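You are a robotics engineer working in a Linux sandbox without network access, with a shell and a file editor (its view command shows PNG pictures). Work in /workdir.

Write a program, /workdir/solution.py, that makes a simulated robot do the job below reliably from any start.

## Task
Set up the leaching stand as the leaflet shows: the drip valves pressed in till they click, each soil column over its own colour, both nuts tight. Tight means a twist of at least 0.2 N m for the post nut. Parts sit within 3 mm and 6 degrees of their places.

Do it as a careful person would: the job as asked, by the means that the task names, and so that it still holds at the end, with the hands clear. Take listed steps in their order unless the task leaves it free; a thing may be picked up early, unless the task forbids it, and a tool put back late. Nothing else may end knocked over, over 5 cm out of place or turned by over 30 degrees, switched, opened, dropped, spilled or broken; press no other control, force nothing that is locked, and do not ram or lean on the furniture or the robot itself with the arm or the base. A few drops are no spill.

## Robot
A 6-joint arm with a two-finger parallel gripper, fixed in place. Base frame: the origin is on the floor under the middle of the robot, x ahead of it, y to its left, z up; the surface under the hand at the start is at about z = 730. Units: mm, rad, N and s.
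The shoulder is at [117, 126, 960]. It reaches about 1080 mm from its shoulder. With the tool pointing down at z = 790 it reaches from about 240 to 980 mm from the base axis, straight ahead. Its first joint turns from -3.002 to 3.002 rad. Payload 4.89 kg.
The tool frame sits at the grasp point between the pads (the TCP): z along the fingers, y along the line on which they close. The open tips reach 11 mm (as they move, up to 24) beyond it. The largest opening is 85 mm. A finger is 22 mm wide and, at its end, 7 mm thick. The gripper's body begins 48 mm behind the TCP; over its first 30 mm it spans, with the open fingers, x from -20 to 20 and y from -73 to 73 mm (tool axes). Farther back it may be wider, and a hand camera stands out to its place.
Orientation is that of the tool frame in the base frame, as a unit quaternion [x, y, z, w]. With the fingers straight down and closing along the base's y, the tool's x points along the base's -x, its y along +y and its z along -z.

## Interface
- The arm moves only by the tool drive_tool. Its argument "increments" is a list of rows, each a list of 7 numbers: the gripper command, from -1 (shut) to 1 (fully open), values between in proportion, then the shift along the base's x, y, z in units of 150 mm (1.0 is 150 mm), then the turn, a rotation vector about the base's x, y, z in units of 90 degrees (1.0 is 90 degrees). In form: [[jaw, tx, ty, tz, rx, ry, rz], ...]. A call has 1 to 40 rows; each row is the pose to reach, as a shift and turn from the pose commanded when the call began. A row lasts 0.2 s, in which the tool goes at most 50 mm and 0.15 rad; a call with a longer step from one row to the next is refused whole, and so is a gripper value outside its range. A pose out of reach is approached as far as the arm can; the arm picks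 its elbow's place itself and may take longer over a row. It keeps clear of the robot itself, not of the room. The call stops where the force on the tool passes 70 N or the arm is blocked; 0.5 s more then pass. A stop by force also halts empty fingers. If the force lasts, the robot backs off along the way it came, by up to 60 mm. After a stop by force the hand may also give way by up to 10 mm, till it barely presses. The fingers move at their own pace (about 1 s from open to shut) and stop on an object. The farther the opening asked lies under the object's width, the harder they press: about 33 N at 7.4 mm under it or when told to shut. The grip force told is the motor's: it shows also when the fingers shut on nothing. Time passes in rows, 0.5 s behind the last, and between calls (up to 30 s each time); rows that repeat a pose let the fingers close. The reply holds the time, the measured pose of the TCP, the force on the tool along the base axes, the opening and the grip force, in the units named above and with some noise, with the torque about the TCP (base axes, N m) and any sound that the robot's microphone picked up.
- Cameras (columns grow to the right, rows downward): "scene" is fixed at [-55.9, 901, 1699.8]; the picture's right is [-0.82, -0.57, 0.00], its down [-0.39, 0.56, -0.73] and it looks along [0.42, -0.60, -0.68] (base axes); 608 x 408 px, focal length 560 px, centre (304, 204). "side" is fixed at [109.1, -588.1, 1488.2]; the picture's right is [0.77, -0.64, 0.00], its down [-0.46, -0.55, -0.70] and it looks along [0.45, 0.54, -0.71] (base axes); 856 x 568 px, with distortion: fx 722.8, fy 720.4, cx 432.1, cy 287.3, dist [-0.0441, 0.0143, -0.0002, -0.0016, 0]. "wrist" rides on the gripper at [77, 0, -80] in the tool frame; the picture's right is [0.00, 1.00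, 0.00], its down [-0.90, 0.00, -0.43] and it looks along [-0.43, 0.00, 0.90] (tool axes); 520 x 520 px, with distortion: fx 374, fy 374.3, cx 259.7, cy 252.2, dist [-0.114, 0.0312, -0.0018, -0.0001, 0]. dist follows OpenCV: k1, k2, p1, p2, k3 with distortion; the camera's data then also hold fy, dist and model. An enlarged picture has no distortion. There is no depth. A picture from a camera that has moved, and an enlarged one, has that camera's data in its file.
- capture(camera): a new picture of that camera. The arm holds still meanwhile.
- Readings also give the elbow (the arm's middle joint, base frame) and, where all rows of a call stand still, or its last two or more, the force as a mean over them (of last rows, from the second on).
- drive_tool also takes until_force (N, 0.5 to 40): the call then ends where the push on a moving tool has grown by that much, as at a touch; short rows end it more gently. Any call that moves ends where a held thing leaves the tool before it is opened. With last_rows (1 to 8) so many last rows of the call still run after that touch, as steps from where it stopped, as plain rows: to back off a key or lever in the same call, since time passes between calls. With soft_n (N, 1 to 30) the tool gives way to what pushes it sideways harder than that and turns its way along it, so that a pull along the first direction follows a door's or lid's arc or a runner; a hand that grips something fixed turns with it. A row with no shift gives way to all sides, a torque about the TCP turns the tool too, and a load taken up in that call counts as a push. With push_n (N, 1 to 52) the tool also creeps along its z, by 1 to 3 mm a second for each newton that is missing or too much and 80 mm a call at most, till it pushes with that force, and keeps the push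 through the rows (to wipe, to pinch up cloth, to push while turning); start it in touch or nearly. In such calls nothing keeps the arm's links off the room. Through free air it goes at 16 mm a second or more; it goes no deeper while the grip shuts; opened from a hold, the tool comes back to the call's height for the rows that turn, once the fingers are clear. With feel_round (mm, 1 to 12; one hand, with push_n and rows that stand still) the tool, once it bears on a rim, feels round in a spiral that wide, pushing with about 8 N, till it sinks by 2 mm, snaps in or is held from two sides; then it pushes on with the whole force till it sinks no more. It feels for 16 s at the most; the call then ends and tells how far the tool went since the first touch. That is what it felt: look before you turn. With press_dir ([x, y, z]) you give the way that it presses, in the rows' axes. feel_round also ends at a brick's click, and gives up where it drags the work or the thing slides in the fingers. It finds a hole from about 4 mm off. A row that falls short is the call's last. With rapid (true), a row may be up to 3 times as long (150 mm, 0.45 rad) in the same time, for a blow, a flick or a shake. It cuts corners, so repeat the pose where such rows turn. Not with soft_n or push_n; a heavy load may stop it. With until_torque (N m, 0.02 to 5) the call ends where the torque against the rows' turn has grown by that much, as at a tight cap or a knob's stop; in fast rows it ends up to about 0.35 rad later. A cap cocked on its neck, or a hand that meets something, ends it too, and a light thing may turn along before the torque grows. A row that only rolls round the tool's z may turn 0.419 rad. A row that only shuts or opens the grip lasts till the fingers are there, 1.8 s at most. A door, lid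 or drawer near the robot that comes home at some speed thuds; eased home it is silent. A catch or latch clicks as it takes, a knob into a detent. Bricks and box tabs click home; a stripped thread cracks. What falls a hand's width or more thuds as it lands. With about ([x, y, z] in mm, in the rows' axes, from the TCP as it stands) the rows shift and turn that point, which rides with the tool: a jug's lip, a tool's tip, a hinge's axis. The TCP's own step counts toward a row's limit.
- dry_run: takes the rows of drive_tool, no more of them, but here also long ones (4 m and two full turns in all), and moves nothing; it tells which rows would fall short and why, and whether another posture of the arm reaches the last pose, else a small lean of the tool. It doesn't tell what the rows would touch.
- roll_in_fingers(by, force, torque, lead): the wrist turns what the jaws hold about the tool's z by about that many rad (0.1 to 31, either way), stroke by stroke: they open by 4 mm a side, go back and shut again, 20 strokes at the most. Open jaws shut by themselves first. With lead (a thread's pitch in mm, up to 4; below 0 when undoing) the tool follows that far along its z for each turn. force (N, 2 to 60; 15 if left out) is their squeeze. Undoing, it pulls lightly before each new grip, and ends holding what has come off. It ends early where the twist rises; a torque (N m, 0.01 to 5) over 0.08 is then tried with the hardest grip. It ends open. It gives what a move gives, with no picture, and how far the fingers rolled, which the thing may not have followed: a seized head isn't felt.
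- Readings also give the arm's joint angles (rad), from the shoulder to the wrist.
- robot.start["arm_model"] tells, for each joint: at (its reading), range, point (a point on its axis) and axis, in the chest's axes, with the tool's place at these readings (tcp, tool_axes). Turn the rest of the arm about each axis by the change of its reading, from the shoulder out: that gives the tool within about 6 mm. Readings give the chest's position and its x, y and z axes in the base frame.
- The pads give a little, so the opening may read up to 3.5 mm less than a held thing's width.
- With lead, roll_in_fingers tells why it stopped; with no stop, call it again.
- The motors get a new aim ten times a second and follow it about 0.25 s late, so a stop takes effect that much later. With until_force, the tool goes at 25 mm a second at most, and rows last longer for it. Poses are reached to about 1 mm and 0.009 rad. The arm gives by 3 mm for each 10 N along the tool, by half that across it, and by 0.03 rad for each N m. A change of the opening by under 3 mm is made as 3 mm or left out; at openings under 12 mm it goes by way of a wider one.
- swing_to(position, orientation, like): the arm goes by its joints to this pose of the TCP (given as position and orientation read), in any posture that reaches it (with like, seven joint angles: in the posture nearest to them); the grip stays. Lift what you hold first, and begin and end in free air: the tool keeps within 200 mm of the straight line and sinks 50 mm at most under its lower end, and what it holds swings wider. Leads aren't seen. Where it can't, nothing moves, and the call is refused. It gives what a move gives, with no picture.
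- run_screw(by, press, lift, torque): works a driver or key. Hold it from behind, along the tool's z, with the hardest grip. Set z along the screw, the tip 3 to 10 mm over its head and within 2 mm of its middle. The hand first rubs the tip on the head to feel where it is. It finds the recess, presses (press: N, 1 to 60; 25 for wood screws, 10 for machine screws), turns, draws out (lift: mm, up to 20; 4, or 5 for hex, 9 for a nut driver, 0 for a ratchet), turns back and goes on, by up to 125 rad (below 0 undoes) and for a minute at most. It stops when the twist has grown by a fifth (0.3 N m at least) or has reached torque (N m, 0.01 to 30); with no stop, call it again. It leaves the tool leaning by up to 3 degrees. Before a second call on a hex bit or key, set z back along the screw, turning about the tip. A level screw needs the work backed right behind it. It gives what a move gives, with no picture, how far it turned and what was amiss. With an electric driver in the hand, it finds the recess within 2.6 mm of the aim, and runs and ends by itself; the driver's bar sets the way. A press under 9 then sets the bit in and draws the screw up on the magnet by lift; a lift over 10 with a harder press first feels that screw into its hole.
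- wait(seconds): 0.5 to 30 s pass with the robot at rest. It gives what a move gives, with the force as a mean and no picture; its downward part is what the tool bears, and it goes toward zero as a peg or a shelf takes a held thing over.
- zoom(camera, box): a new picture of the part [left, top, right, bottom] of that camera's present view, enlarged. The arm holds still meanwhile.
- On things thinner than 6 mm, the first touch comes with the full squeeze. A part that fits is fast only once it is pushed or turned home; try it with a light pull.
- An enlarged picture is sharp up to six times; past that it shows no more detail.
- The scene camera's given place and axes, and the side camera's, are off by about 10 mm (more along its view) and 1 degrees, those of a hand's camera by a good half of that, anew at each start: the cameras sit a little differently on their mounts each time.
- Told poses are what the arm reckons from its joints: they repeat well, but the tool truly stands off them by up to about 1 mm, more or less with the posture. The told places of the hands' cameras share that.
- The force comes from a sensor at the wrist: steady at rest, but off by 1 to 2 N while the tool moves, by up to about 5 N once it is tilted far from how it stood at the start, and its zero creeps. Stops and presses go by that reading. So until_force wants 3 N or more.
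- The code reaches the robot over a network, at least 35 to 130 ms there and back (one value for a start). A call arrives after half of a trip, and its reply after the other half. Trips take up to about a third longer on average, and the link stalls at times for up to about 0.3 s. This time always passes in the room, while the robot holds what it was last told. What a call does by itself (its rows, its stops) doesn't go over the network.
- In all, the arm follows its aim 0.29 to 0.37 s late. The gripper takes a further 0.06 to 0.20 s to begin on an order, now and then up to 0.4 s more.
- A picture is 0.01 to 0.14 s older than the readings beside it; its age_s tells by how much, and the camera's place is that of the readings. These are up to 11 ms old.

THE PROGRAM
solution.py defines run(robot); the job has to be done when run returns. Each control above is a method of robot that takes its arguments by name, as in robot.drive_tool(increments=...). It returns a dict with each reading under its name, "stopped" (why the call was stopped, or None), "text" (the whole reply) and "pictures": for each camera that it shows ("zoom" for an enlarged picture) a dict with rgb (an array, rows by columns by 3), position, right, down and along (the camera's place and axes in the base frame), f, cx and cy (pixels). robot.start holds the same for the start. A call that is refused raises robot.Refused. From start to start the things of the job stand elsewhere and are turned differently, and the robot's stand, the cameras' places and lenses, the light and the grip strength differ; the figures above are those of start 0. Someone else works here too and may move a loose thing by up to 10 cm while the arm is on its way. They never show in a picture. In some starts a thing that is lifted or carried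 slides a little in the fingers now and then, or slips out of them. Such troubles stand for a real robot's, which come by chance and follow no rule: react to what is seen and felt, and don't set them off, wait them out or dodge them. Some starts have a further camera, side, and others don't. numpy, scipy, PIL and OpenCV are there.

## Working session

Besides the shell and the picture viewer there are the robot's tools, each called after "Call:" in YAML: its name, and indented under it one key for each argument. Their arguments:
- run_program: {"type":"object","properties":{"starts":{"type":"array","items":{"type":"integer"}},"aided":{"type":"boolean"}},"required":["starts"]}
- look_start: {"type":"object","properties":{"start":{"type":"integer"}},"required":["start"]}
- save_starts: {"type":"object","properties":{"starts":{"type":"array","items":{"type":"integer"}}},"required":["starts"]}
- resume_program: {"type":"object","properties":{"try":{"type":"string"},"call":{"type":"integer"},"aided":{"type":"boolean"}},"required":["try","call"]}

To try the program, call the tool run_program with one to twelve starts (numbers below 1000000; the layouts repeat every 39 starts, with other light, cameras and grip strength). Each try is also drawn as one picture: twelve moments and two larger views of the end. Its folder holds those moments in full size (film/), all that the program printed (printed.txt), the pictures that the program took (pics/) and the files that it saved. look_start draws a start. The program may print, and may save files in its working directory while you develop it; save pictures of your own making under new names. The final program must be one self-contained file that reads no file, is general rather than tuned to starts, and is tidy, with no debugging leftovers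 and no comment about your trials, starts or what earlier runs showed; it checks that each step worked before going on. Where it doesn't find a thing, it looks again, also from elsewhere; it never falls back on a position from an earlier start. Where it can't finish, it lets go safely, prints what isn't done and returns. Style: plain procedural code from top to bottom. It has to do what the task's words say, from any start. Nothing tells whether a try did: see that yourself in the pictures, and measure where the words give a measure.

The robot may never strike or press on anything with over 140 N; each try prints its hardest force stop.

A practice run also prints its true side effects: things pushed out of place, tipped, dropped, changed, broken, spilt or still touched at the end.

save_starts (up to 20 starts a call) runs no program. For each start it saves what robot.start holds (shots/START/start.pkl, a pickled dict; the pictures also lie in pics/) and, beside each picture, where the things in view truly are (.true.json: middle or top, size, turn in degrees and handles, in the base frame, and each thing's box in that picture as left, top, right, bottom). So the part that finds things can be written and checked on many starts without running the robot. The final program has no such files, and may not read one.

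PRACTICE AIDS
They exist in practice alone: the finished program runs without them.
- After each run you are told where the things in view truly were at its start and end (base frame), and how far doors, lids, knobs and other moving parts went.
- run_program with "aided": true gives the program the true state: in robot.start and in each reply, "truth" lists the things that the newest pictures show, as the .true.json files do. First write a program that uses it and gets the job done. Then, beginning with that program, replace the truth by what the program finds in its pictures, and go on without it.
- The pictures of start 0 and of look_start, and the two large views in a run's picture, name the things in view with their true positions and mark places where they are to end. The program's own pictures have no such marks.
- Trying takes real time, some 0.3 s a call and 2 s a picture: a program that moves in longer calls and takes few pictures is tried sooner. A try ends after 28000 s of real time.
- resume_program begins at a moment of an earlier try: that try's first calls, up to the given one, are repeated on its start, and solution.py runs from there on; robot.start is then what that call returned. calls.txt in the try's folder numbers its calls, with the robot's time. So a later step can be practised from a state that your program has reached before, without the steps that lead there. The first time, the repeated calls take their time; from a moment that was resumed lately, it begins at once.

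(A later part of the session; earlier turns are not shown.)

```bash
cd /workdir; cat src/h_look.py src/g_move.py
```

```text
# ---------------------------------------------------------------- looking

SIGHT = unit(np.array([-0.19, 0, 0.98]))
VIEW_AXES = np.array([spin(lean * DEG * way) @ spin(yaw * DEG * Z) @ DOWN for yaw in range(0, 360, 45)
                      for lean in (0, 14, 28, 42) for way in circle(0, 0, 1, 0, 1)[0][:12 if lean else 1]])


def look(rig, target, half):
    """A view, from where the hand is, of what lies within so many mm of the target."""
    lens = rig["robot"].start["pictures"]["wrist"]
    side = len(lens["rgb"])
    local = (to_local(rig, target) - CAMERA_PLACE) @ CAMERA_AXES
    scale = lens["f"] / max(local[2], 40)
    size = int(np.clip(half * scale, 45, side // 2))
    centre = np.clip(local[:2] * scale + (lens["cx"], lens["cy"]), size, side - size).astype(int)
    reply = rig["robot"].zoom(camera="wrist", box=np.r_[centre - size, centre + size].tolist())
    fingers = {"kind": "fingers", "shape": make_shape(boxes=finger_boxes(rig["width"])[:6]), "p": rig["p"], "R": rig["R"]}
    return dict(make_view(reply["pictures"]["zoom"], rig["error"]), veils=[fingers], white=rig["white"])


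def go_and_look(rig, target, distance, half, slant, yaw=None, earlier=(), thing=None):
    """A view of the target from about the given distance, slant and yaw of the hand: from another side than the
    earlier views, and from where the thing is least hidden."""
    stretch = np.repeat([1, 1.2, 1.5], len(VIEW_AXES))
    R = np.tile(VIEW_AXES, (3, 1, 1))
    sights = R @ SIGHT
    eyes = target - distance * stretch[:, None] * sights
    p = eyes - R @ CAMERA_PLACE
    costs = strain(p, R, 0) + 5 * stretch + ((np.arccos(-sights[:, 2]) / DEG - slant) / 15) ** 2
    if yaw is None:
        costs += 0.4 * length(posture(p, R)[0] - posture(rig["p"], rig["R"])[0])
    else:
        costs += 4 * length(R[..., 0] + spin(yaw * DEG * Z) @ X)
    for view in earlier:
        costs += 8 * np.maximum(1 - length(sights - unit(target - view["eye"])) / 0.85, 0)
    order = np.argsort(costs)[:min(300, np.isfinite(costs).sum())]
    order = order[air_under(p[order], R[order], loaded_hand(rig), skyline(rig), WIDE) > 8][:60]
    if thing:
        others = neighbours(around(rig), thing, 120)
        costs[order] -= [8 * len(outline(thing, eyes[k], others)[0]) / len(outline(thing, eyes[k])[0]) for k in order]
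    for k in sorted(order, key=costs.item)[:4]:
        if travel(rig, p[k], R[k]):
            move(rig, p[k], R[k], rest=1)
            break
    view = look(rig, target, half)
    view["veils"] += [carried(rig)] if rig["held"] else []
    return view


def close_views(rig, thing, half):
    views = []
    for _ in range(2):
        views.append(go_and_look(rig, middle(thing), 2 * half + 70, half, 35, earlier=views, thing=thing))
    return views


def wide_views(rig, centre, xs, ys, slant):
    """Views of a grid of places round the centre."""
    places = [(x, y, 0) for k, y in enumerate(ys) for x in xs[::-1 if k % 2 else 1]]
    return [go_and_look(rig, np.r_[centre[:2], TABLE + 20] + place, 390, 175, slant, 0) for place in places]


def find_stand(rig):
    """Searches the table, from its middle outward, for the stand."""
    views = []
    for xs, ys in (((640,), (-20, 140)), ((500, 780), (-40, 160)), ((500, 760), (-260, 380))):
        views += wide_views(rig, np.zeros(3), xs, ys, 11)
        guesses = guess_flat("stand", [explain(view, []) for view in views], TABLE, 4)
        stand = max((judge(guess, views, []) for guess in guesses), key=lambda thing: tint_shares(thing, views)[None])
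        if stand["merit"] > 0.1 and tint_shares(stand, views)[None] > 0.3:
            return stand
    raise RuntimeError("the stand wasn't found")


def measure_stand(rig):
    """Finds the stand, and by views of it from all round the error of the camera's mount and the tones of white."""
    rig["stand"], views = find_stand(rig), []
    for yaw, slant, distance in ((0, 10, 200), (-45, 25, 220), (-90, 40, 330), (-135, 10, 290),
                                 (0, 50, 380), (90, 40, 330), (135, 15, 380), (135, 10, 200)):
        views.append(go_and_look(rig, rig["stand"]["p"] + DECK * Z, distance, 170, slant, yaw))
        rig["stand"], rig["error"] = calibrate(rig["stand"], rig["error"], views)
    if rig["stand"]["support"] < 0.3:
        raise RuntimeError("the stand couldn't be measured")
    deck = to_world(rig["stand"], [(x, 28, DECK) for x in STATIONS])
    rig["white"] = np.median(np.vstack([sample(view["tones"], project(view, deck)[0]) for view in views]), axis=0)


def relocate_stand(rig):
    """Measures the stand anew, and searches for it if it has gone."""
    for lost in (False, True):
        rig["stand"] = find_stand(rig) if lost else rig["stand"]
        views = [go_and_look(rig, rig["stand"]["p"] + DECK * Z, 330, 175, slant, yaw)
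                 for yaw, slant in ((90, 30), (0, 35), (0, 5), (-90, 30))]
        stand = fit(rig["stand"], views, seated(rig), (7, 4, 2.5, 1.5, 1.2), ON_TABLE)
        if stand["support"] > 0.28:
            rig["stand"] = stand
            return


def find_fixtures(rig, views):
    fresh = [explain(view, [rig["stand"]]) for view in views]
    for kind, rest in (("leaflet", TABLE + 1), ("holder mat", TABLE), ("rail mat", TABLE)):
        former = [fixture for fixture in rig["fixtures"] if fixture["kind"] == kind]
        rig["fixtures"] = [fixture for fixture in rig["fixtures"] if fixture["kind"] != kind]
        guesses = [guess for guess in guess_flat(kind, fresh, rest, 8)
                   if all(length(guess["p"] - mat["p"]) > 200 for mat in mats_of(rig) if "mat" in kind)]
        rig["fixtures"] += accept(former + guesses, views, around(rig), {kind: 1}, 0.2) or former


def follow_mats(rig, views):
    """Keeps up with mats that have slid, and with the parts that ride on them."""
    for mat in mats_of(rig):
        slid = fit(mat, views, around(rig, mat), (14, 9, 5, 3, 1.5), ON_TABLE)
        if slid["support"] > max(0.35, support(mat, views, around(rig, mat)) + 0.12) and coverage(mat, views) > 0.3:
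            for part in rig["loose"]:
                if (np.abs(to_local(mat, middle(part))) < mat["shape"]["boxes"][0, :, 1])[:2].all():
                    part.update(p=to_world(slid, to_local(mat, part["p"])), R=slid["R"] @ mat["R"].T @ part["R"])
            mat.update(slid)


def mats_of(rig):
    return [fixture for fixture in rig["fixtures"] if "mat" in fixture["kind"]]


def missing(rig):
    counts = {kind: count - sum(thing["kind"] == kind for thing in around(rig)) for kind, count in KIT.items()}
    return {kind: count for kind, count in counts.items() if count > 0}


def forget(rig, part):
    rig["loose"] = [other for other in rig["loose"] if other is not part]


def confirm(rig, part, views):
    """Fits a loose part anew, also upside down or rolled aside, and gives it.
    Where the views don't bear it out, it is forgotten."""
    forget(rig, part)
    side = axes_along(part["R"][:, 2])[:, 1]
    rolled = [moved(part, shift * side, turn * Z, middle(part)) for shift in (-12, -5, 5, 12) for turn in (-0.15, 0.15)]
    guesses = [part, turned_over(part), *rolled] if is_round(part) else [part]
    best = max((judge(guess, views, around(rig)) for guess in guesses), key=lambda thing: thing["merit"])
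    if best["merit"] < 0.24:
        return None
    rig["loose"].append(best)
    return best


def take_stock(rig, views, least):
    """Checks the loose parts that the views show well, and searches the views for those that are missing."""
    follow_mats(rig, views)
    for part in list(rig["loose"]):
        if is_round(part) and len(showing(views, part, 50)) > 1:
            confirm(rig, part, views)
    rig["loose"] += find_parts(views, around(rig), missing(rig), least)


def survey(rig):
    """Looks over the whole table: first from above, on later calls from other places and farther afield."""
    xs, ys, slant = (((-160, -40, 80, 200), range(435, -436, -145), 11),
                     ((-230, -90, 50, 190, 300), range(-560, 561, 160), 25))[rig["surveys"] % 2]
    rig["surveys"] += 1
    views = wide_views(rig, rig["stand"]["p"], xs, ys, slant)
    find_fixtures(rig, views)
    take_stock(rig, views, 0.2)


def search_near(rig, place):
    take_stock(rig, wide_views(rig, place, (-65, 65), (-70, 70), 11), 0.3)


def look_at_seat(rig, kind, x):
    """The part of the kind that is in or near a seat, as it sits; None if there is none."""
    seat = seat_of(rig["stand"], kind, x)
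    views = close_views(rig, seat, 90 if is_round(seat) else 160)
    guesses = [seat, seat_of(rig["stand"], kind, x, 7), turned_over(seat)][:3 if kind in ("vial", "nut") else 2]
    play = (3, 3, 5, 0.1, 0.1, 0.01) if is_round(seat) else (3, 3, 5, 0.002, 0.02, 0.02)
    fits = [fit(guess, views, around(rig), (5, 2.5, 1.5), play, seat["R"]) for guess in guesses]
    part = max(fits, key=lambda part: part["support"] + 0.04 * (part is fits[0]))
    return part if part["support"] > 0.28 else None


# ---------------------------------------------------------------- moving
# The rig is a dict with the robot, its last readings and all that is known of the table.

CRUISE_FLOOR = TABLE + 95
GIVE = 0.12  # mm that the tool is moved aside for each N that pushes it sideways


def note(rig, reply):
    rig.update(p=np.array(reply["position"], float), R=Rotation.from_quat(reply["orientation"]).as_matrix(),
               width=reply["width"], force=np.array(reply.get("mean force", reply["contact_force"]), float))
    return reply


def seated(rig):
    return [seat_of(rig["stand"], kind, x) for kind, x in rig["filled"]]


def around(rig, but=None):
    """All things on the table, but one."""
    things = [rig["stand"], *rig["fixtures"], *seated(rig), *rig["loose"]]
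    return [thing for thing in things if thing is not but and thing is not None]


def skyline(rig):
    """The maps that the hand cruises over; they allow for parts in all the seats that are being filled."""
    return relief(around(rig) + [seat_of(rig["stand"], kind, x, SEATS[kind][2]) for kind, x in rig["due"]], CRUISE_FLOOR)


def carried(rig):
    return dict(rig["held"], p=to_world(rig, rig["held"]["p"]), R=rig["R"] @ rig["held"]["R"])


def loaded_hand(rig):
    if not rig["held"]:
        return hand_points(85, 10)
    width = rig["held"]["width"]
    load = to_world(rig["held"], skin(rig["held"]["kind"]))
    return np.vstack([hand_points(width, width), np.insert(load, 3, 0, 1)])


def follow(rig, p, R, **options):
    """Drives the tool through the poses, one for each row, till a call is stopped."""
    for first in range(0, len(p), 22):
        shifts = (p[first:first + 22] - rig["p"]) / 150
        turns = spin_of(R[first:first + 22] @ rig["R"].T) / (90 * DEG)
        rows = np.insert(np.hstack([shifts, turns]), 0, rig["opening"] / 42.5 - 1, 1)
        reply = note(rig, rig["robot"].drive_tool(increments=rows.tolist(), **options))
        if reply["stopped"] or length(rig["p"] - p[:first + 22][-1]) > 7:
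            break
    return reply


def move(rig, p, R=None, step=40, rest=0, **options):
    """Drives the tool straight to a pose, so many mm a row, and rests there for so many rows."""
    turn = spin_of(R @ rig["R"].T) if R is not None else np.zeros(3)
    count = int(max(length(p - rig["p"]) / step, length(turn) / 0.12)) + 1
    shares = np.minimum(np.arange(1, count + rest + 1) / count, 1)
    return follow(rig, rig["p"] + np.outer(shares, p - rig["p"]),
                  np.array([spin(share * turn) @ rig["R"] for share in shares]), **options)


def settle(rig, p, R):
    """Brings the tool to a pose in free air as exactly as the arm can; tells whether the way was free."""
    for _ in range(4):
        if move(rig, p, R, step=5, rest=1, until_force=10)["stopped"]:
            return False
        if length((rig["p"] - p)[:2]) < 0.5 and length(spin_of(R @ rig["R"].T)) < 0.005:
            break
    return length(rig["p"] - p) < 3


def set_grip(rig, opening):
    rig["opening"] = opening
    move(rig, rig["p"], rest=3)


def route(start, end, hand, maps):
    """The lowest way by the joints, from above one tool pose to above another, that keeps the hand over all things."""
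    p, R = np.array([start[0], end[0]]), np.array([start[1], end[1]])
    for level in (WIDE, ROOMY):
        least = np.maximum(14 - air_under(p, R, hand, maps, level), 0)
        for extra in sorted(product((0, 15, 35, 60, 90, 130, 180), repeat=2), key=sum):
            joints, margin, _ = posture(p + np.outer(least + extra, Z), R)
            if margin.min() > -0.02 and air_under(*tool_poses(np.linspace(*joints, 40)), hand, maps, level).min() > 8:
                places, axes = tool_poses(np.linspace(*joints, 600))
                turned = length(spin_of(axes[1:] @ axes[:-1].transpose(0, 2, 1)))
                rows = np.r_[0, np.cumsum(np.maximum(length(np.diff(places, axis=0)) / 38, turned / 0.115))]
                picked = np.searchsorted(rows, np.linspace(0, rows[-1], int(rows[-1]) + 2))
                return places[picked], axes[picked]
    return None


def travel(rig, p, R):
    """Takes the tool up and across to a place straight above the given pose, or at it where that is high enough."""
    hand, maps = loaded_hand(rig), skyline(rig)
    start, hub = (rig["p"], rig["R"]), (np.array([500, (rig["p"][1] + p[1]) / 2, 1080]), DOWN)
    legs = [route(start, (p, R), hand, maps)]
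    if not all(legs):
        legs = [route(start, hub, hand, maps), route(hub, (p, R), hand, maps)]
    if not all(legs):
        return False
    for places, axes in legs:
        if length(places[0] - rig["p"]) > 3 and move(rig, places[0], axes[0], step=30)["stopped"]:
            return False
        if length(places[0] - rig["p"]) > 9 or follow(rig, places[1:], axes[1:])["stopped"]:
            return False
    return length(places[-1] - rig["p"]) < 9


def lower(rig, p, force):
    """Lowers the tool to a place or till it is held up, giving way sideways; tells how far short it stays."""
    unloaded = rig["force"]
    move(rig, p, step=1.5, rest=1, until_force=force)
    for _ in range(6):
        height = rig["p"][2]
        if height < p[2] + 2.5:
            break
        move(rig, rig["p"], rest=2)
        give = GIVE * (rig["force"] - unloaded)[:2]
        move(rig, np.r_[rig["p"][:2] + give, p[2]], step=1.5, rest=1, until_force=force)
        if rig["p"][2] > height - 0.4:
            break
    return rig["p"][2] - p[2]
```

```bash
cd /workdir; cat src/b_kit.py src/f_plan.py
```

```text
TABLE = 730.0
MAT = 8.0
COLOURS = ("red", "yellow", "green", "blue")
STATIONS = (-82.5, -27.5, 27.5, 82.5)
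POSTS = (-130.0, 130.0)
DECK, VALVE_SHOULDER, GUIDE_SHOULDER, POST_TOP = 22.0, 72.0, 135.0, 155.0
LEAFLET_LEAN = spin(30 * DEG * Y)
LEAFLET_PATCHES = (-48.5, -83.5, -118.5, -153.5)
MAT_TINTS = [(x, y, MAT, "slate") for x in range(-140, 141, 20) for y in (-110, -70, -30)]

SHAPES = {
    "stand": make_shape(
        boxes=[(-145, 145, -40, 40, 0, DECK)],
        rods=[(x, 0, *step) for x in POSTS for step in
              ((8, DECK, VALVE_SHOULDER), (5.5, VALVE_SHOULDER, GUIDE_SHOULDER), (2.9, GUIDE_SHOULDER, POST_TOP))],
        bores=[(x, 0, 15.3, 9, 60) for x in STATIONS],
        rings=[(x, 0, 16.8, DECK) for x in STATIONS],
        sunk=[(x, 0, 15.3, DECK - 1.5) for x in STATIONS],
        lines=rectangle(-145, 145, -40, 40, DECK, 5)
        + [line for x in STATIONS for line in rectangle(x - 18, x + 18, -40, -24, DECK, 1)[1:]],
        tints=[(x + dx, -32, DECK, colour) for x, colour in zip(STATIONS, COLOURS) for dx in range(-14, 15, 4)]),
    "holder mat": make_shape(
        boxes=[(-149, 149, -120, 120, 0, MAT)],
        rods=[(x, y, r, MAT, top) for y in STATIONS for x, r, top in ((-44, 9.5, 26), (111, 17.6, 38))],
        bores=[(x, y, r, MAT, 70) for y in STATIONS for x, r in ((-44, 4.3), (111, 12.5))],
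        rings=[(x, y, r, top) for y in STATIONS
               for x, r, top in ((-44, 9.5, 26), (-44, 4.3, 26), (111, 17.6, 38), (111, 12.5, 38))],
        lines=rectangle(-149, 149, -120, 120, MAT, 5), tints=MAT_TINTS, step=5),
    "rail mat": make_shape(
        boxes=[(-149, 149, -120, 120, 0, MAT)] + [(x - 4, x + 4, -11, 111, MAT, 15) for x in (-56, 56)],
        lines=rectangle(-149, 149, -120, 120, MAT, 5)
        + [line for x in (-56, 56) for line in rectangle(x - 4, x + 4, -11, 111, 15)], tints=MAT_TINTS, step=5),
    "leaflet": make_shape(
        boxes=[(0, 60, -210, 210, 0, 297)],
        lines=[(0, -200, z, 0, 200, z) for z in (0, 8.5, 100, 181.5)] + [(0, y, 9, 0, y, 260) for y in (-209, 0, 209)]
        + [(0, -9, z, 0, -192, z) for z in (23, 76)],
        tints=[(0, y + dy, 29, colour) for y, colour in zip(LEAFLET_PATCHES, COLOURS) for dy in range(-8, 9, 2)],
        step=5),
    "valve bar": make_shape(
        boxes=[(-145, 145, -18, 18, 0, 12)],
        sunk=[(x, 0, 4.1, 10.9) for x in STATIONS] + [(x, 0, 5.8, 10.8) for x in POSTS],
        lines=rectangle(-100, 100, -16.1, -12.8, 12) + rectangle(-100, 100, 12.8, 16.1, 12)
        + [(k * 103, y, 12, k * 139, y, 12) for k in (-1, 1) for y in (-18, 18)]
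        + [(x, -12, 12, x, 12, 12) for x in (-145, 145)]),
    "guide bar": make_shape(
        boxes=[(-145, 145, -20, 20, 0, 10)],
        sunk=[(x, 0, 12.3, 8.8) for x in STATIONS] + [(x, 0, 3.3, 8.8) for x in POSTS],
        lines=rectangle(-145, 145, -20, 20, 10, 5)),
    "vial": make_shape(rods=[(0, 0, 15, 0, 55)], sunk=[(0, 0, 15.1, 51)], step=2.0,
                       rings=[(0, 0, 14.9, 1.2), (0, 0, 15.2, 44), (0, 0, 13, 55), (0, 0, 15, 55)]),
    "valve": turned_shape([(4, 0, 16), (10, 16, 32), (8.5, 32, 42)],
                          [(3, 0.1), (9.9, 16.1), (9.9, 31.9), (8.4, 41.9), (5.2, 42)],
                          [(8.5, 20, "orange"), (6, 27, "orange")]),
    "nut": turned_shape([(8.5, 0, 5.5), (13.5, 5.5, 15)], [(13.5, 5.5), (13.1, 15), (3.9, 15), (8.5, 0), (3.9, 0)],
                        [(7, 10, "dark"), (11, 10, "dark")]),
    "column": turned_shape([(3, 0, 8), (12, 8, 83)], [(3, 0), (12, 8), (12, 43), (12, 83), (10, 83)],
                           [(8, z, "sleeve") for z in (50, 63, 78)]),
    "cup": turned_shape([(9.5, 0, 10), (18, 10, 40)], [(8, 0), (18, 10), (18, 40), (16, 40)]),
}
KIT = {"column": 4, "valve": 4, "cup": 4, "nut": 2, "vial": 4, "valve bar": 1, "guide bar": 1}


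def is_round(thing):
    return not len(thing["shape"]["boxes"])


def height_of(kind):
    shape = SHAPES[kind]
    return max([*shape["rods"][:, 4], *shape["boxes"][:, 2, 1]])


def middle(thing):
    return thing["p"] + (thing["R"][:, 2] * height_of(thing["kind"]) / 2 if thing["kind"] in KIT else 0)


def turned_over(part):
    return dict(part, p=2 * middle(part) - part["p"], R=part["R"] @ DOWN)


def signed_distance(gaps):
    return length(np.maximum(gaps, 0)) + np.minimum(gaps.max(-1), 0)


def rod_distance(local, x, y, r, z0, z1):
    radial = np.hypot(local[..., 0] - x, local[..., 1] - y) - r
    return signed_distance(np.stack([radial, np.abs(local[..., 2] - (z0 + z1) / 2) - (z1 - z0) / 2], -1))


def distance_to(thing, points):
    """How far points are from the thing's surface; below zero inside it."""
    shape, local = thing["shape"], to_local(thing, points)
    nearest = np.min([signed_distance(np.abs(local - box.mean(1)) - np.ptp(box, axis=1) / 2) for box in shape["boxes"]]
                     + [rod_distance(local, *rod) for rod in shape["rods"]], axis=0)
    return np.max([nearest] + [-rod_distance(local, *bore) for bore in shape["bores"]], axis=0)


def lattice(box, step):
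    return np.array(list(product(*[np.linspace(a, b, int(np.ceil((b - a) / step)) + 1) for a, b in box])))


@lru_cache(None)
def skin(kind):
    """Points all over a part, in its own axes."""
    shape = SHAPES[kind]
    return np.vstack([lattice(box, 12) for box in shape["boxes"]]
                     + [circle(x, y, r, z, 6)[0] for x, y, r, z0, z1 in shape["rods"]
                        for z, in lattice([(z0, z1)], 10)])


def lowest(thing):
    return to_world(thing, skin(thing["kind"]))[:, 2].min()


# ---------------------------------------------------------------- plans for grasping, releasing and pushing

# For round parts: the radius and the span along the axis of what the pads take, and how far down the pads may reach.
GRIPS = {"vial": (15, 2, 55, (17, 23, 29, 35, 41)), "valve": (10, 16, 32, (8, 10.5, 13, 16.5, 20, 24)),
         "nut": (13.4, 5, 15, (-3, 0, 3, 6.5, 8)), "column": (12, 8, 83, (20, 35, 48, 54, 60, 66)),
         "cup": (18, 10, 40, (5, 11, 17, 23))}
# The leaflet's steps in their order, each with its places along the stand.
STEPS = {"vial": STATIONS, "valve bar": (0.0,), "valve": STATIONS, "guide bar": (0.0,), "nut": POSTS,
         "column": STATIONS, "cup": STATIONS}
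# The height of each part's origin on the stand, and the heights over that at which it enters and at which it is let go.
SEATS = {"vial": (9, 13, 0), "valve bar": (VALVE_SHOULDER, 83, 0), "valve": (68, 16, 5),
         "guide bar": (GUIDE_SHOULDER, 20, 0), "nut": (145, 10, 5.5), "column": (102, 43, 0), "cup": (175, 10, 0)}
# The heights at which the posts become as thick as the holes of each bar.
GATES = {"valve bar": GUIDE_SHOULDER, "guide bar": POST_TOP}
STEEPEST = 64 * DEG


def seat_of(stand, kind, x, raised=0.0):
    return dict(thing_at(kind, to_world(stand, (x, 0, SEATS[kind][0] + raised)), stand["R"]), station=x, cost=0.0)


def grip_width(kind):
    return 2 * GRIPS[kind][0] if kind in GRIPS else np.ptp(SHAPES[kind]["boxes"][0, 1])


def turns_of(thing):
    """The axes in which a part looks as it does now."""
    return np.array([thing["R"] @ spin(angle * DEG * Z) for angle in range(0, 360, 10 if is_round(thing) else 180)])


def bar_holds(kind):
    width = grip_width(kind)
    return [((x, 0, tip_reach(width) + low), DOWN, width, abs(x) / 20 + max(low, 0) / 3)
            for x in (0, -15, 15, -30, 30, -55, 55) for low in (-2.5, 0, 2, 4)]


def flank_holds(kind):
    """Holds on the body of a round part, with the tool at each slant to its axis."""
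    radius, bottom, top, lows = GRIPS[kind]
    tip = tip_reach(2 * radius)
    pad = np.array([(x, 0, z) for x in (-11, 11) for z in (tip - 38, tip)])
    line = np.outer(np.arange(bottom + 0.25, top, 0.5), Z)
    palm = lattice([(-20, 20), (0, 0), (-60, -41)], 4)
    ways = []
    for slant, low in product(np.arange(-165, 181, 15) * DEG, lows):
        R = spin(slant * Y) @ DOWN
        corners = pad @ R.T
        forward = 1 if R[0, 2] > 0 else -1
        centred = 11 * abs(np.cos(slant)) + 13 * abs(np.sin(slant))
        for beyond in sorted({min(centred, limit) for limit in (5, radius - 5, radius - 2.8, centred)}):
            along = low - corners[:, 2].min() if abs(slant) < 110 * DEG else top + bottom - low - corners[:, 2].max()
            p = np.array([forward * (beyond - (forward * corners[:, 0]).max()), 0, along])
            touch = (line - p) @ R
            contact = 0.5 * np.sum((np.abs(touch[:, 0]) < 11) & (touch[:, 2] < tip) & (touch[:, 2] > tip - 38))
            share = contact / min(top - bottom, 26)
            if share > 0.45 and distance_to(thing_at(kind, 0 * Z), p + palm @ R.T).min() > 0:
                ways.append((p, R, 2 * radius, 3 * max(1 - share, 0) + 0.25 * max(9 - beyond, 0) + 0.002 * (top - low)))
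    return ways


def end_holds(kind):
    """Holds for a part that lies hemmed in: on both its ends, or on the stem or the head of a valve."""
    tall = height_of(kind)
    grips = [(X, tall, tall / 2, x) for x in (0, -5, 5, -8, 8) if kind != "column"]
    grips += [(Y, width, along, 0) for width, along in ((8, -4), (8, 3), (17, 44.5), (17, 47)) if kind == "valve"]
    return [(along * Z - R @ (x, 0, tip_reach(width) - beyond), R, width, 3 + (x / 5) ** 2 - min(beyond, 12) / 5)
            for axis, width, along, x in grips for R in (spin(90 * DEG * axis), spin(-90 * DEG * axis))
            for beyond in (GRIPS[kind][0] - 2.5, 4.5)[:1 if kind == "cup" else 2]]


@lru_cache(None)
def holds(kind):
    """Ways to hold a part: the tool's places and axes in the part's axes, the widths, and how insecure each is."""
    ways = flank_holds(kind) + end_holds(kind) if kind in GRIPS else bar_holds(kind)
    return [np.array(column) for column in zip(*ways)]


def staleness(part, p, R):
    """A cost of tool poses for being like those in which the hand already failed at this part."""
    unlike = [length(p - place) / 15 + length((R - axes).reshape(-1, 9)) for place, axes in part.get("failed", ())]
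    return sum(3 * np.maximum(1 - distance, 0) for distance in unlike)


def grasps(part, maps):
    """Free grasps of a part, roughly from the best on: each with its cost, hold, tool pose, width and opening."""
    places, axes, widths, insecurity = holds(part["kind"])
    turns = turns_of(dict(part, R=axes_along(part["R"][:, 2])) if is_round(part) else part)
    hold, turn, play = np.reshape(np.meshgrid(range(len(places)), range(len(turns)), (18, 11, 7)), (3, -1))
    p, R = part["p"] + (turns[turn] @ places[hold, :, None])[..., 0], turns[turn] @ axes[hold]
    widths, askew = widths[hold], np.abs(R[:, 2, 1])
    prior = strain(p, R, 120) + staleness(part, p, R) + insecurity[hold] + 40 / play ** 2 + 12 * askew ** 2
    prior[(tool_tilt(R) > STEEPEST) | (askew * 2 * widths > play)] = np.inf
    order = np.argsort(prior)[:np.isfinite(prior).sum()]
    for first in range(0, len(order), 120):
        batch, found = order[first:first + 120], []
        for width, gap in set(zip(widths[batch], play[batch])):
            some = batch[(widths[batch] == width) & (play[batch] == gap)]
            costs = prior[some] + crowding(p[some], R[some], hand_points(width + gap, width), maps)
            found += [{"cost": cost, "bound": prior[batch[0]], "hold": hold[k], "p": p[k], "R": R[k], "width": width,
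                       "opening": width + gap} for k, cost in zip(some, costs) if cost < np.inf]
        yield from sorted(found, key=lambda grasp: grasp["cost"])


def best_release(place, axes, width, goals, maps):
    """The best tool pose that brings a part to one of the goals, given the hold on it.
    The camera had best look down on the part."""
    turns = np.array([turns_of(goal) for goal in goals])
    owner = np.repeat(range(len(goals)), turns.shape[1])
    p = np.array([goal["p"] for goal in goals])[owner] + np.vstack(turns @ place)
    R = np.vstack(turns @ axes)
    prior = strain(p, R, 110) + 2 * (1 - R[:, 2] @ unit(CAMERA_PLACE)) ** 2 + np.array([goal["cost"] for goal in goals])[owner]
    batch = np.flatnonzero(np.isfinite(prior) & (tool_tilt(R) < STEEPEST + 3 * DEG) & (np.abs(R[:, 2, 1]) < 0.1))
    best = {"cost": np.inf}
    for play in (14, 7) if len(batch) else ():
        costs = prior[batch] + 15 / play ** 2 + crowding(p[batch], R[batch], hand_points(width + play, width), maps)
        if costs.min() < best["cost"]:
            k = batch[costs.argmin()]
            best = {"cost": costs.min(), "p": p[k], "R": R[k], "opening": width + play, "goal": goals[owner[k]]}
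    return best


def plan_move(part, goals, maps):
    """The best grasp of a part together with its release at one of the goals, and their cost."""
    places, axes, widths, _ = holds(part["kind"])
    best, releases = {"cost": np.inf}, {}
    for grasp in grasps(part, maps) if goals else ():
        if grasp["bound"] + 0.15 > best["cost"]:
            break
        hold = grasp["hold"]
        if grasp["cost"] + 0.15 < best["cost"]:
            if hold not in releases:
                releases[hold] = best_release(places[hold], axes[hold], widths[hold], goals, maps)
            if grasp["cost"] + releases[hold]["cost"] < best["cost"]:
                best = {"cost": grasp["cost"] + releases[hold]["cost"], "grasp": grasp, "release": releases[hold]}
    return best


def open_ground(maps, places, reach):
    """For places on level ground: how far, up to the reach, nothing stands higher round them."""
    radii = np.arange(8.0, reach, 8)
    clear = [(height_over(maps, ROOMY, places[:, None] + circle(0, 0, r, MAT + 1, 12)[0]) > 0).all(1) for r in radii]
    return 8.0 * np.cumprod(clear, axis=0).sum(0)


def resting_places(kind, seats, mats, maps):
    """Poses on free patches of the mats, or of the table between them, each with the cost of going on to the seats."""
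    corners = np.vstack([to_world(mat, lattice(mat["shape"]["boxes"][0], 400)) for mat in mats])
    spots = lattice([*zip(corners.min(0)[:2] + 60, corners.max(0)[:2] - 45), (0, 0)], 15)
    floors = -height_over(maps, 0, spots[:, None] + lattice([(-40, 40), (-40, 40), (0, 0)], 8))
    spots[:, 2] = floors.max(1)
    spots = spots[(np.ptp(floors, axis=1) < 1) & (spots[:, 2] < TABLE + MAT + 1)]
    costs = (120 - open_ground(maps, spots, 120)) / 40 + np.abs(length(spots[:, :2]) - 660) / 150
    goals = []
    for _ in range(min(4, len(spots))):
        spot, cost = spots[costs.argmin()], costs.min()
        costs[length(spots - spot) < 110] += 9
        if kind in ("vial", "cup", "nut"):
            goals.append(dict(thing_at(kind, spot), cost=cost))
        for turn in np.arange(0, 360, 45) * DEG if kind in GRIPS else ():
            axis = spin(turn * Z) @ unit(spot * (1, 1, 0))
            place = spot + GRIPS[kind][0] * Z - axis * height_of(kind) / 2
            goals.append(dict(thing_at(kind, place, axes_along(axis)), cost=cost + 2))
    return [dict(goal, cost=goal["cost"] + min(plan_move(goal, seats, maps)["cost"], 20)) for goal in goals]


def plan_push(part, things):
    """A level stroke of one finger, edge first, that pushes a hemmed-in part toward open ground and off no edge."""
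    best, maps, near = {"cost": np.inf}, relief(things), neighbours(things, part, 90)
    body = to_world(part, skin(part["kind"])) - middle(part)
    start = np.r_[middle(part)[:2], lowest(part)]
    rises = [rise for rise in (3, 8, 12, 17) if rise < np.ptp(body[:, 2]) * 0.6]
    lane, finger, facing, rise = np.reshape(np.meshgrid(np.arange(-12, 12.1, 1.5), (-1, 1), (-1, 1), rises), (4, -1))
    for way in circle(0, 0, 1, 0, np.pi / 24)[0]:
        level = 2 * np.cumprod(height_over(maps, 0, start + np.outer(np.arange(2, 62, 2), way)) < 4).sum()
        far = np.clip(level - 14, 8, 24)
        gaps = [standoff(dict(part, p=part["p"] + gone * way + 4 * Z), near) for gone in np.linspace(0, far + 4, 6)]
        scrape = min(gaps[0], 0) - min(gaps[1:])
        if scrape > 0.5:
            continue
        aside = np.cross(Z, way)
        rear = np.where(np.abs(body @ aside - lane[:, None]) < 10, body @ way, 0).min(1)
        R = np.array([np.column_stack([sign * way, -sign * aside, -Z]) for sign in facing])
        prior = (60 - level) / 8 - open_ground(maps, start[None] + far * way, 48)[0] / 8 + (lane / 9) ** 2 + rise / 5
        for opening in (14, 41, 70):
            p = start + np.column_stack([rear - 15, lane + finger * (opening / 2 + 4), rise + tip_reach(opening)]) \
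                @ [way, aside, Z]
            costs, worst = prior + strain(p, R, 120) + staleness(part, p, R), np.zeros(len(p))
            for gone in np.linspace(0, far + 4, 5):
                free = np.flatnonzero(costs + worst < best["cost"])
                crowded = crowding(p[free] + gone * way, R[free], hand_points(opening, opening), maps)
                worst[free] = np.maximum(worst[free], crowded)
            k = (costs + worst).argmin()
            if costs[k] + worst[k] < best["cost"]:
                best = {"cost": costs[k] + worst[k], "p": p[k], "R": R[k], "opening": opening, "shift": far * way}
    return best
```

```bash
cd /workdir/dev; ls ../runs/030_start42/ | grep -E "^v0(5[0-9]|6[0-9])" | tr '\n' ' '; C=3 S=0.8 python rv.py 030_start42 542 619 651 667 679 698
```

```text
v0511.pkl v0514.pkl v0519.pkl v0526.pkl v0531.pkl v0542.pkl v0565.pkl v0568.pkl v0572.pkl v0576.pkl v0582.pkl v0590.pkl v0601.pkl v0604.pkl v0610.pkl v0617.pkl v0619.pkl v0632.pkl v0635.pkl v0638.pkl v0641.pkl v0646.pkl v0651.pkl v0664.pkl v0667.pkl v0679.pkl v0695.pkl v0698.pkl 
```

View /workdir/pics/m.png

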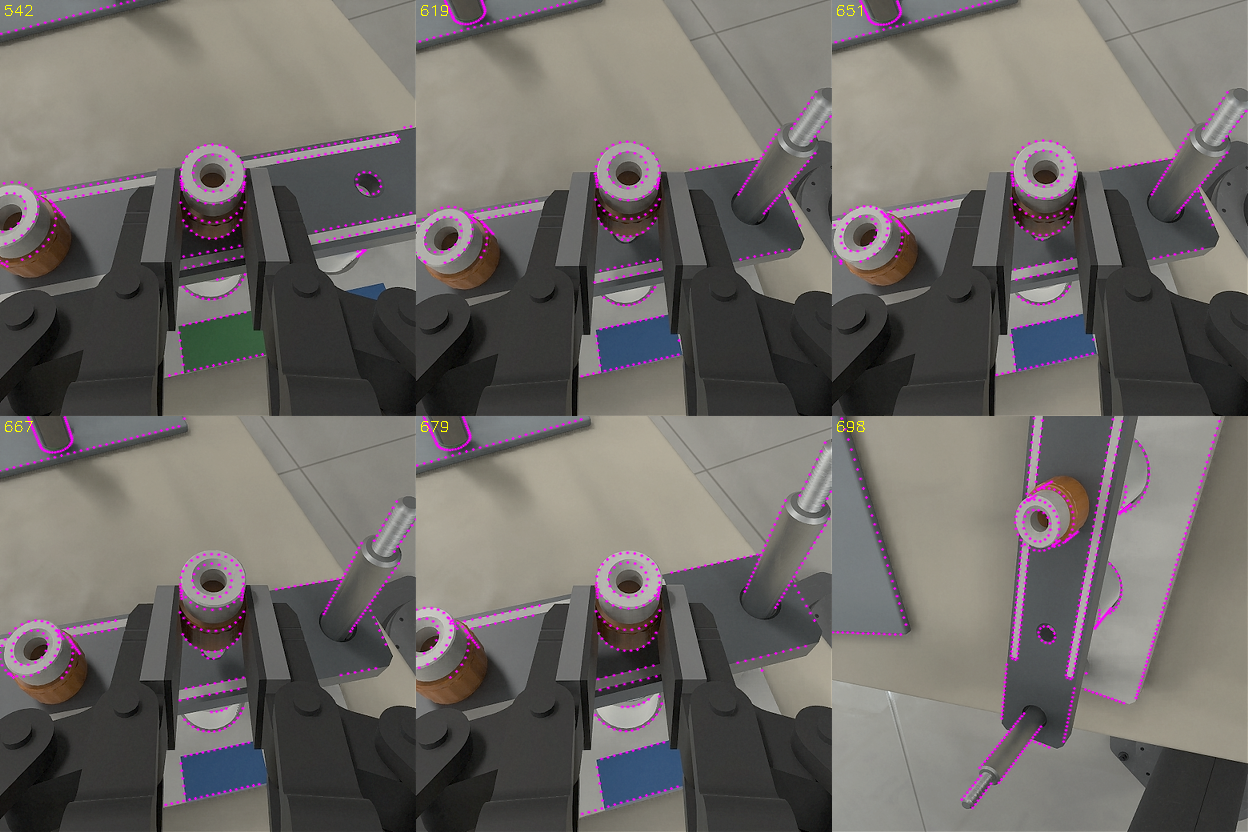

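```bash
cd /workdir; cat dev/res.sh; cat dev/mk.sh; sed -n 670,684p runs/030_start42/calls.txt | cut -c1-400; ls runs/030_start42/pics | head -5; cat dev/dbg.py
```

```text
#!/bin/bash
# res.sh run_start call [extra]: solution.py that resumes from that saved state
/workdir/dev/mk.sh "_RESUME='$(base64 -w0 /workdir/runs/$1/rig$(printf %04d $2).pkl)'; $3"
#!/bin/bash
# mk.sh [extra python line]: solution.py with the development trace
cd /workdir; cat src/*.py dev/dbg.py > solution.py; echo "$1" >> solution.py; python -c "
import os;os.chdir('/tmp');exec(open('/workdir/solution.py').read())"
670 1273.7 s drive_tool
671 1274.8 s drive_tool
672 1277.7 s drive_tool
673 1279.0 s drive_tool
674 1280.2 s drive_tool
675 1288.5 s drive_tool
676 1289.8 s drive_tool
677 1291.2 s drive_tool
678 1292.7 s drive_tool
679 1292.8 s zoom
680 1295.5 s drive_tool
681 1297.4 s drive_tool
682 1299.1 s drive_tool
683 1304.2 s drive_tool
684 1306.8 s drive_tool
000_scene.json
000_scene.png
000_side.json
000_side.png
000_wrist.json


# ---- development trace
import time as _t, pickle as _pk, traceback as _tb
np.set_printoptions(precision=1,suppress=True,linewidth=200)
_D={'n':0,'t':0,'truth':None,'depth':0,'last':None,'views':0}
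_log=open('trace.txt','w')
def _P(*a): print('%4d %5.0f'%(_D['n'],_D['t']),'  '*_D['depth'],*a,file=_log,flush=True)
def _s(x):
    if isinstance(x,dict) and 'kind' in x: return '<%s %s ax%s m%.2f s%.2f%s>'%(x['kind'],middle(x),np.round(x['R'][:,2]*100).astype(int),x.get('merit',0),x.get('support',0),_tr(x))
    if isinstance(x,dict) and 'robot' in x: return ''
    if isinstance(x,dict) and 'opening' in x: return '{c%.1f p%s tilt%d o%d}'%(x['cost'],x['p'],tool_tilt(x['R'])/DEG,x['opening'])
    if isinstance(x,(list,dict)): return '[%d]'%len(x)
    if isinstance(x,(float,np.floating)): return '%.1f'%x
    return str(x)
def _tr(x):
    T=_D['truth']
    if not T: return ''
    T=T['things'] if isinstance(T,dict) else T
    c=[np.array(t['centre'])-middle(x) for t in T if t['name'].endswith(x['kind']) and 'centre' in t]
    if not c or x['kind'] not in KIT: return ''
    d=min(c,key=length)
    return ' T%s'%d if length(d)<30 else ' T-'
_note=note
def note(rig,reply):
    _note(rig,reply); _D['rig']=rig
    if reply is not rig['robot'].start: _D['n']+=1
    _D['t']=reply['t']; _D['truth']=reply.get('truth') or _D['truth']
    extra=[l for l in reply['text'].split('\n') if l and not l.startswith(('chest','elbow','joint','orientation','t:','position','contact_force','ft_torque','width','grasp_force','mean force','truth','stops so far','hardest press'))]
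    extra=[('stop' if 'as much as was asked' in l else l[:170]) for l in extra if 'pics/' not in l]
    if extra and not reply['pictures']: _P('   .',rig['p'],'F',rig['force'],'w',rig['width'],' | '.join(extra))
    _D['end']=[l for l in reply['text'].split('\n') if l.startswith('hardest press')] or _D.get('end')
    if 'heard: snap' in reply['text']: _P('   before',_D['last'],_D['end'])
    _D['last']=(rig['p'],rig['force'])
    return reply
def _wrap(name,pre=False):
    f=globals()[name]
    def g(*a,**k):
        if pre: _P(name,*[_s(x) for x in a]); _D['depth']+=1
        try: r=f(*a,**k)
        finally: _D['depth']-=pre
        if not pre or r is not None: _P(name,*([] if pre else [_s(x) for x in a]),'->',_s(r))
        return r
    globals()[name]=g
for _n in ('fit_one','pick','thread_bar','put_down','insert','push','shift_aside','make_room','press_valve','tighten_nut','finish_seat','survey','search_near','relocate_stand'): _wrap(_n,True)
_confirm=confirm
def confirm(rig,part,views):
    r=_confirm(rig,part,views)
    if len(views)==2 or not r: _P('confirm',_s(r) if r else 'LOST '+_s(part))
    return r
_lower=lower
def lower(rig,p,force):
    r=_lower(rig,p,force)
    if r>2.5: _P('lower short %.1f'%r,p)
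    return r
_lift=lift
def lift(rig,h):
    r=_lift(rig,h)
    if not r: _P('LIFT FAILED')
    return r
_settle=settle
def settle(rig,p,R):
    r=_settle(rig,p,R)
    if not r: _P('SETTLE FAILED',p,rig['p'])
    return r
_las=look_at_seat
def look_at_seat(rig,kind,x):
    r=_las(rig,kind,x); _P('seat',kind,x,*((r['p']-seat_of(rig['stand'],kind,x)['p'],'tilt %.1f s%.2f'%(tilt_of(r['R'])/DEG,r['support']),_tr(r)) if r else ('EMPTY',))); return r
def _strip(o):
    if isinstance(o,dict): return {k:_strip(v) for k,v in o.items() if k not in('robot','tones','unexplained','uncovered') and not(k=='shape' and o['kind']!='fingers')}
    if isinstance(o,list): return [_strip(v) for v in o]
    return o
_look=look
def look(rig,target,half):
    v=_look(rig,target,half); d=_strip(v); d['rgb']=cv2.imencode('.png',v['rgb'])[1] if _SAVE else None
    _pk.dump(dict(view=d,rig=_strip(rig),truth=_D['truth']),open('v%04d.pkl'%_D['n'],'wb')); return v
_travel=travel
def travel(rig,p,R):
    r=_travel(rig,p,R)
    if not r: _P('TRAVEL FAILED',rig['p'],p,tool_tilt(R)/DEG)
    return r
_fit=fit
def fit(thing,views,*a,**k):
    r=_fit(thing,views,*a,**k); who=_tb.extract_stack(limit=2)[0].name
    if who in('seat_shift','relocate_stand') or who=='still_there' and (r['support']<.35 or length(middle(r)-middle(thing))>1.5) or who=='follow_mats' and length(r['p']-thing['p'])>2: _P(' fit',thing['kind'],'d',middle(r)-middle(thing),'rot',spin_of(r['R']@thing['R'].T)/DEG,'s%.2f'%r['support'])
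    return r
_lal=look_at_load
def look_at_load(rig):
    h=rig['held']; r=_lal(rig); g=rig['held']; T=_tr(carried(rig))
    _P('load d',middle(g)-middle(h),'rot %.1f'%(spin_of(g['R']@h['R'].T)[1]/DEG),'s%.2f'%g['support'],T); return r
_stock=take_stock
def take_stock(rig,views,least):
    t0=_t.time(); _D['depth']+=1; old=[middle(x) for x in rig['loose']]; _stock(rig,views,least)
    for x in rig['loose']:
        if all(length(middle(x)-o)>3 for o in old): _P('new',_s(x))
    _P('missing',missing(rig),'cpu %d'%(_t.time()-t0)); _D['depth']-=1
_ms=measure_stand
def measure_stand(rig):
    _ms(rig); _P('stand',rig['stand']['p'],spin_of(rig['stand']['R'])/DEG,'s%.2f'%rig['stand']['support'],'err',rig['error'][:3],rig['error'][3:]*1000,rig['white'])
_f1=fit_one
def fit_one(rig,kind):
    k=(kind,len(rig['filled'])); _D[k]=_D.get(k,0)+1
    if _D[k]>_PATIENCE: raise RuntimeError('dev patience')
    _pk.dump(_strip(rig),open('rig%04d.pkl'%_D['n'],'wb'))
    if kind==_STOP: raise RuntimeError('dev stop')
    return _f1(rig,kind)
def _unstrip(o):
    if isinstance(o,dict):
        d={k:_unstrip(v) for k,v in o.items()}
        if d.get('kind') in SHAPES: d['shape']=SHAPES[d['kind']]
        return d
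    return [_unstrip(v) for v in o] if isinstance(o,list) else o
_asm=assemble
def assemble(rig):
    global measure_stand,survey
    if _RESUME:
        import base64
        old=_unstrip(_pk.loads(base64.b64decode(_RESUME))); rig.update({k:old[k] for k in old if k not in('p','R','width','force')}); sv=survey
        rig['robot'].start.setdefault('pictures',{})['wrist']=rig['robot'].capture(camera='wrist')['pictures']['wrist']
        measure_stand=lambda rig:None
        def survey(rig): globals()['survey']=sv
    _asm(rig)
_run=run
def run(robot):
    t0=_t.time(); z=robot.zoom
    def zoom(**k):
        r=z(**k); _D['n']+=1; _D['truth']=r.get('truth'); return r
    robot.zoom=zoom
    try: _run(robot)
    except Exception: _P(_tb.format_exc()); print(_tb.format_exc()[-600:])
    print('calls',_D['n'],'sim',_D['t'],'real',int(_t.time()-t0),'cpu',int(_t.process_time()),_D.get('end'))
_SAVE=True; _RESUME=None; _PATIENCE=8; _STOP=None
```

```bash
cd /workdir; grep -nE "push|False|FAILED|EMPTY|survey|LOST|thud|fit stand" runs/030_start46/trace.txt | cut -c1-200 | head -70
```

```text
2:  31    42  survey 
25: 127   178     fit stand d [-0.   0.2  0. ] rot [ 0. -0.  0.] s0.64
88: 328   593     fit stand d [-0.  -0.3 -0. ] rot [ 0. -0.  0.] s0.67
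109: 386   696     fit stand d [ 0.1 -0.1 -0. ] rot [ 0. -0.  0.] s0.56
149: 501   947          confirm LOST <valve [592.9 294.  740. ] ax[ 95 -31  -1] m0.68 s0.68 T->
152: 501   947    pick -> False
212: 649  1346    insert -> False
214: 663  1367       fit stand d [-1.4  0.9 -0. ] rot [-0.   0.  -1.8] s0.31
221: 681  1440    confirm LOST <valve [521.3 412.3 765.6] ax[  3   3 100] m0.65 s0.46 T->
233: 717  1507    insert -> False
235: 732  1534       fit stand d [-1.   0.9  0. ] rot [-0.  0. -0.] s0.33
239: 740  1544    insert -> False
243: 749  1556    insert -> False
245: 764  1583       fit stand d [-3.8  2.4  0. ] rot [-0.  0.  0.] s0.35
249: 771  1593    insert -> False
269: 824  1739    insert -> False
271: 838  1760       fit stand d [-5.6  3.6 -0. ] rot [ 0. -0.  0.] s0.54
325: 980  2069     fit stand d [ 0.2 -0.2 -0. ] rot [ 0. -0. -0.] s0.53
346:1039  2172     fit stand d [-0.3  0.  -0. ] rot [ 0. -0. -0.] s0.46
360:1073  2230      tighten_nut  -130.0 False
379:1125  2477      tighten_nut  130.0 False
386:1155  2685     fit stand d [ 0.3  0.  -0. ] rot [0.  0.  0.1] s0.43
445:1307  2975    insert -> False
447:1322  2998       fit stand d [ 0.  0. -0.] rot [ 0.  0. -0.] s0.48
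458:1339  3041    insert -> False
469:1360  3086    insert -> False
471:1375  3108       fit stand d [-0.2 -0.  -0. ] rot [0. 0. 0.] s0.47
482:1391  3139    insert -> False
503:1457  3282     fit stand d [ 0.1  0.1 -0. ] rot [-0.  0. -0.] s0.44
```

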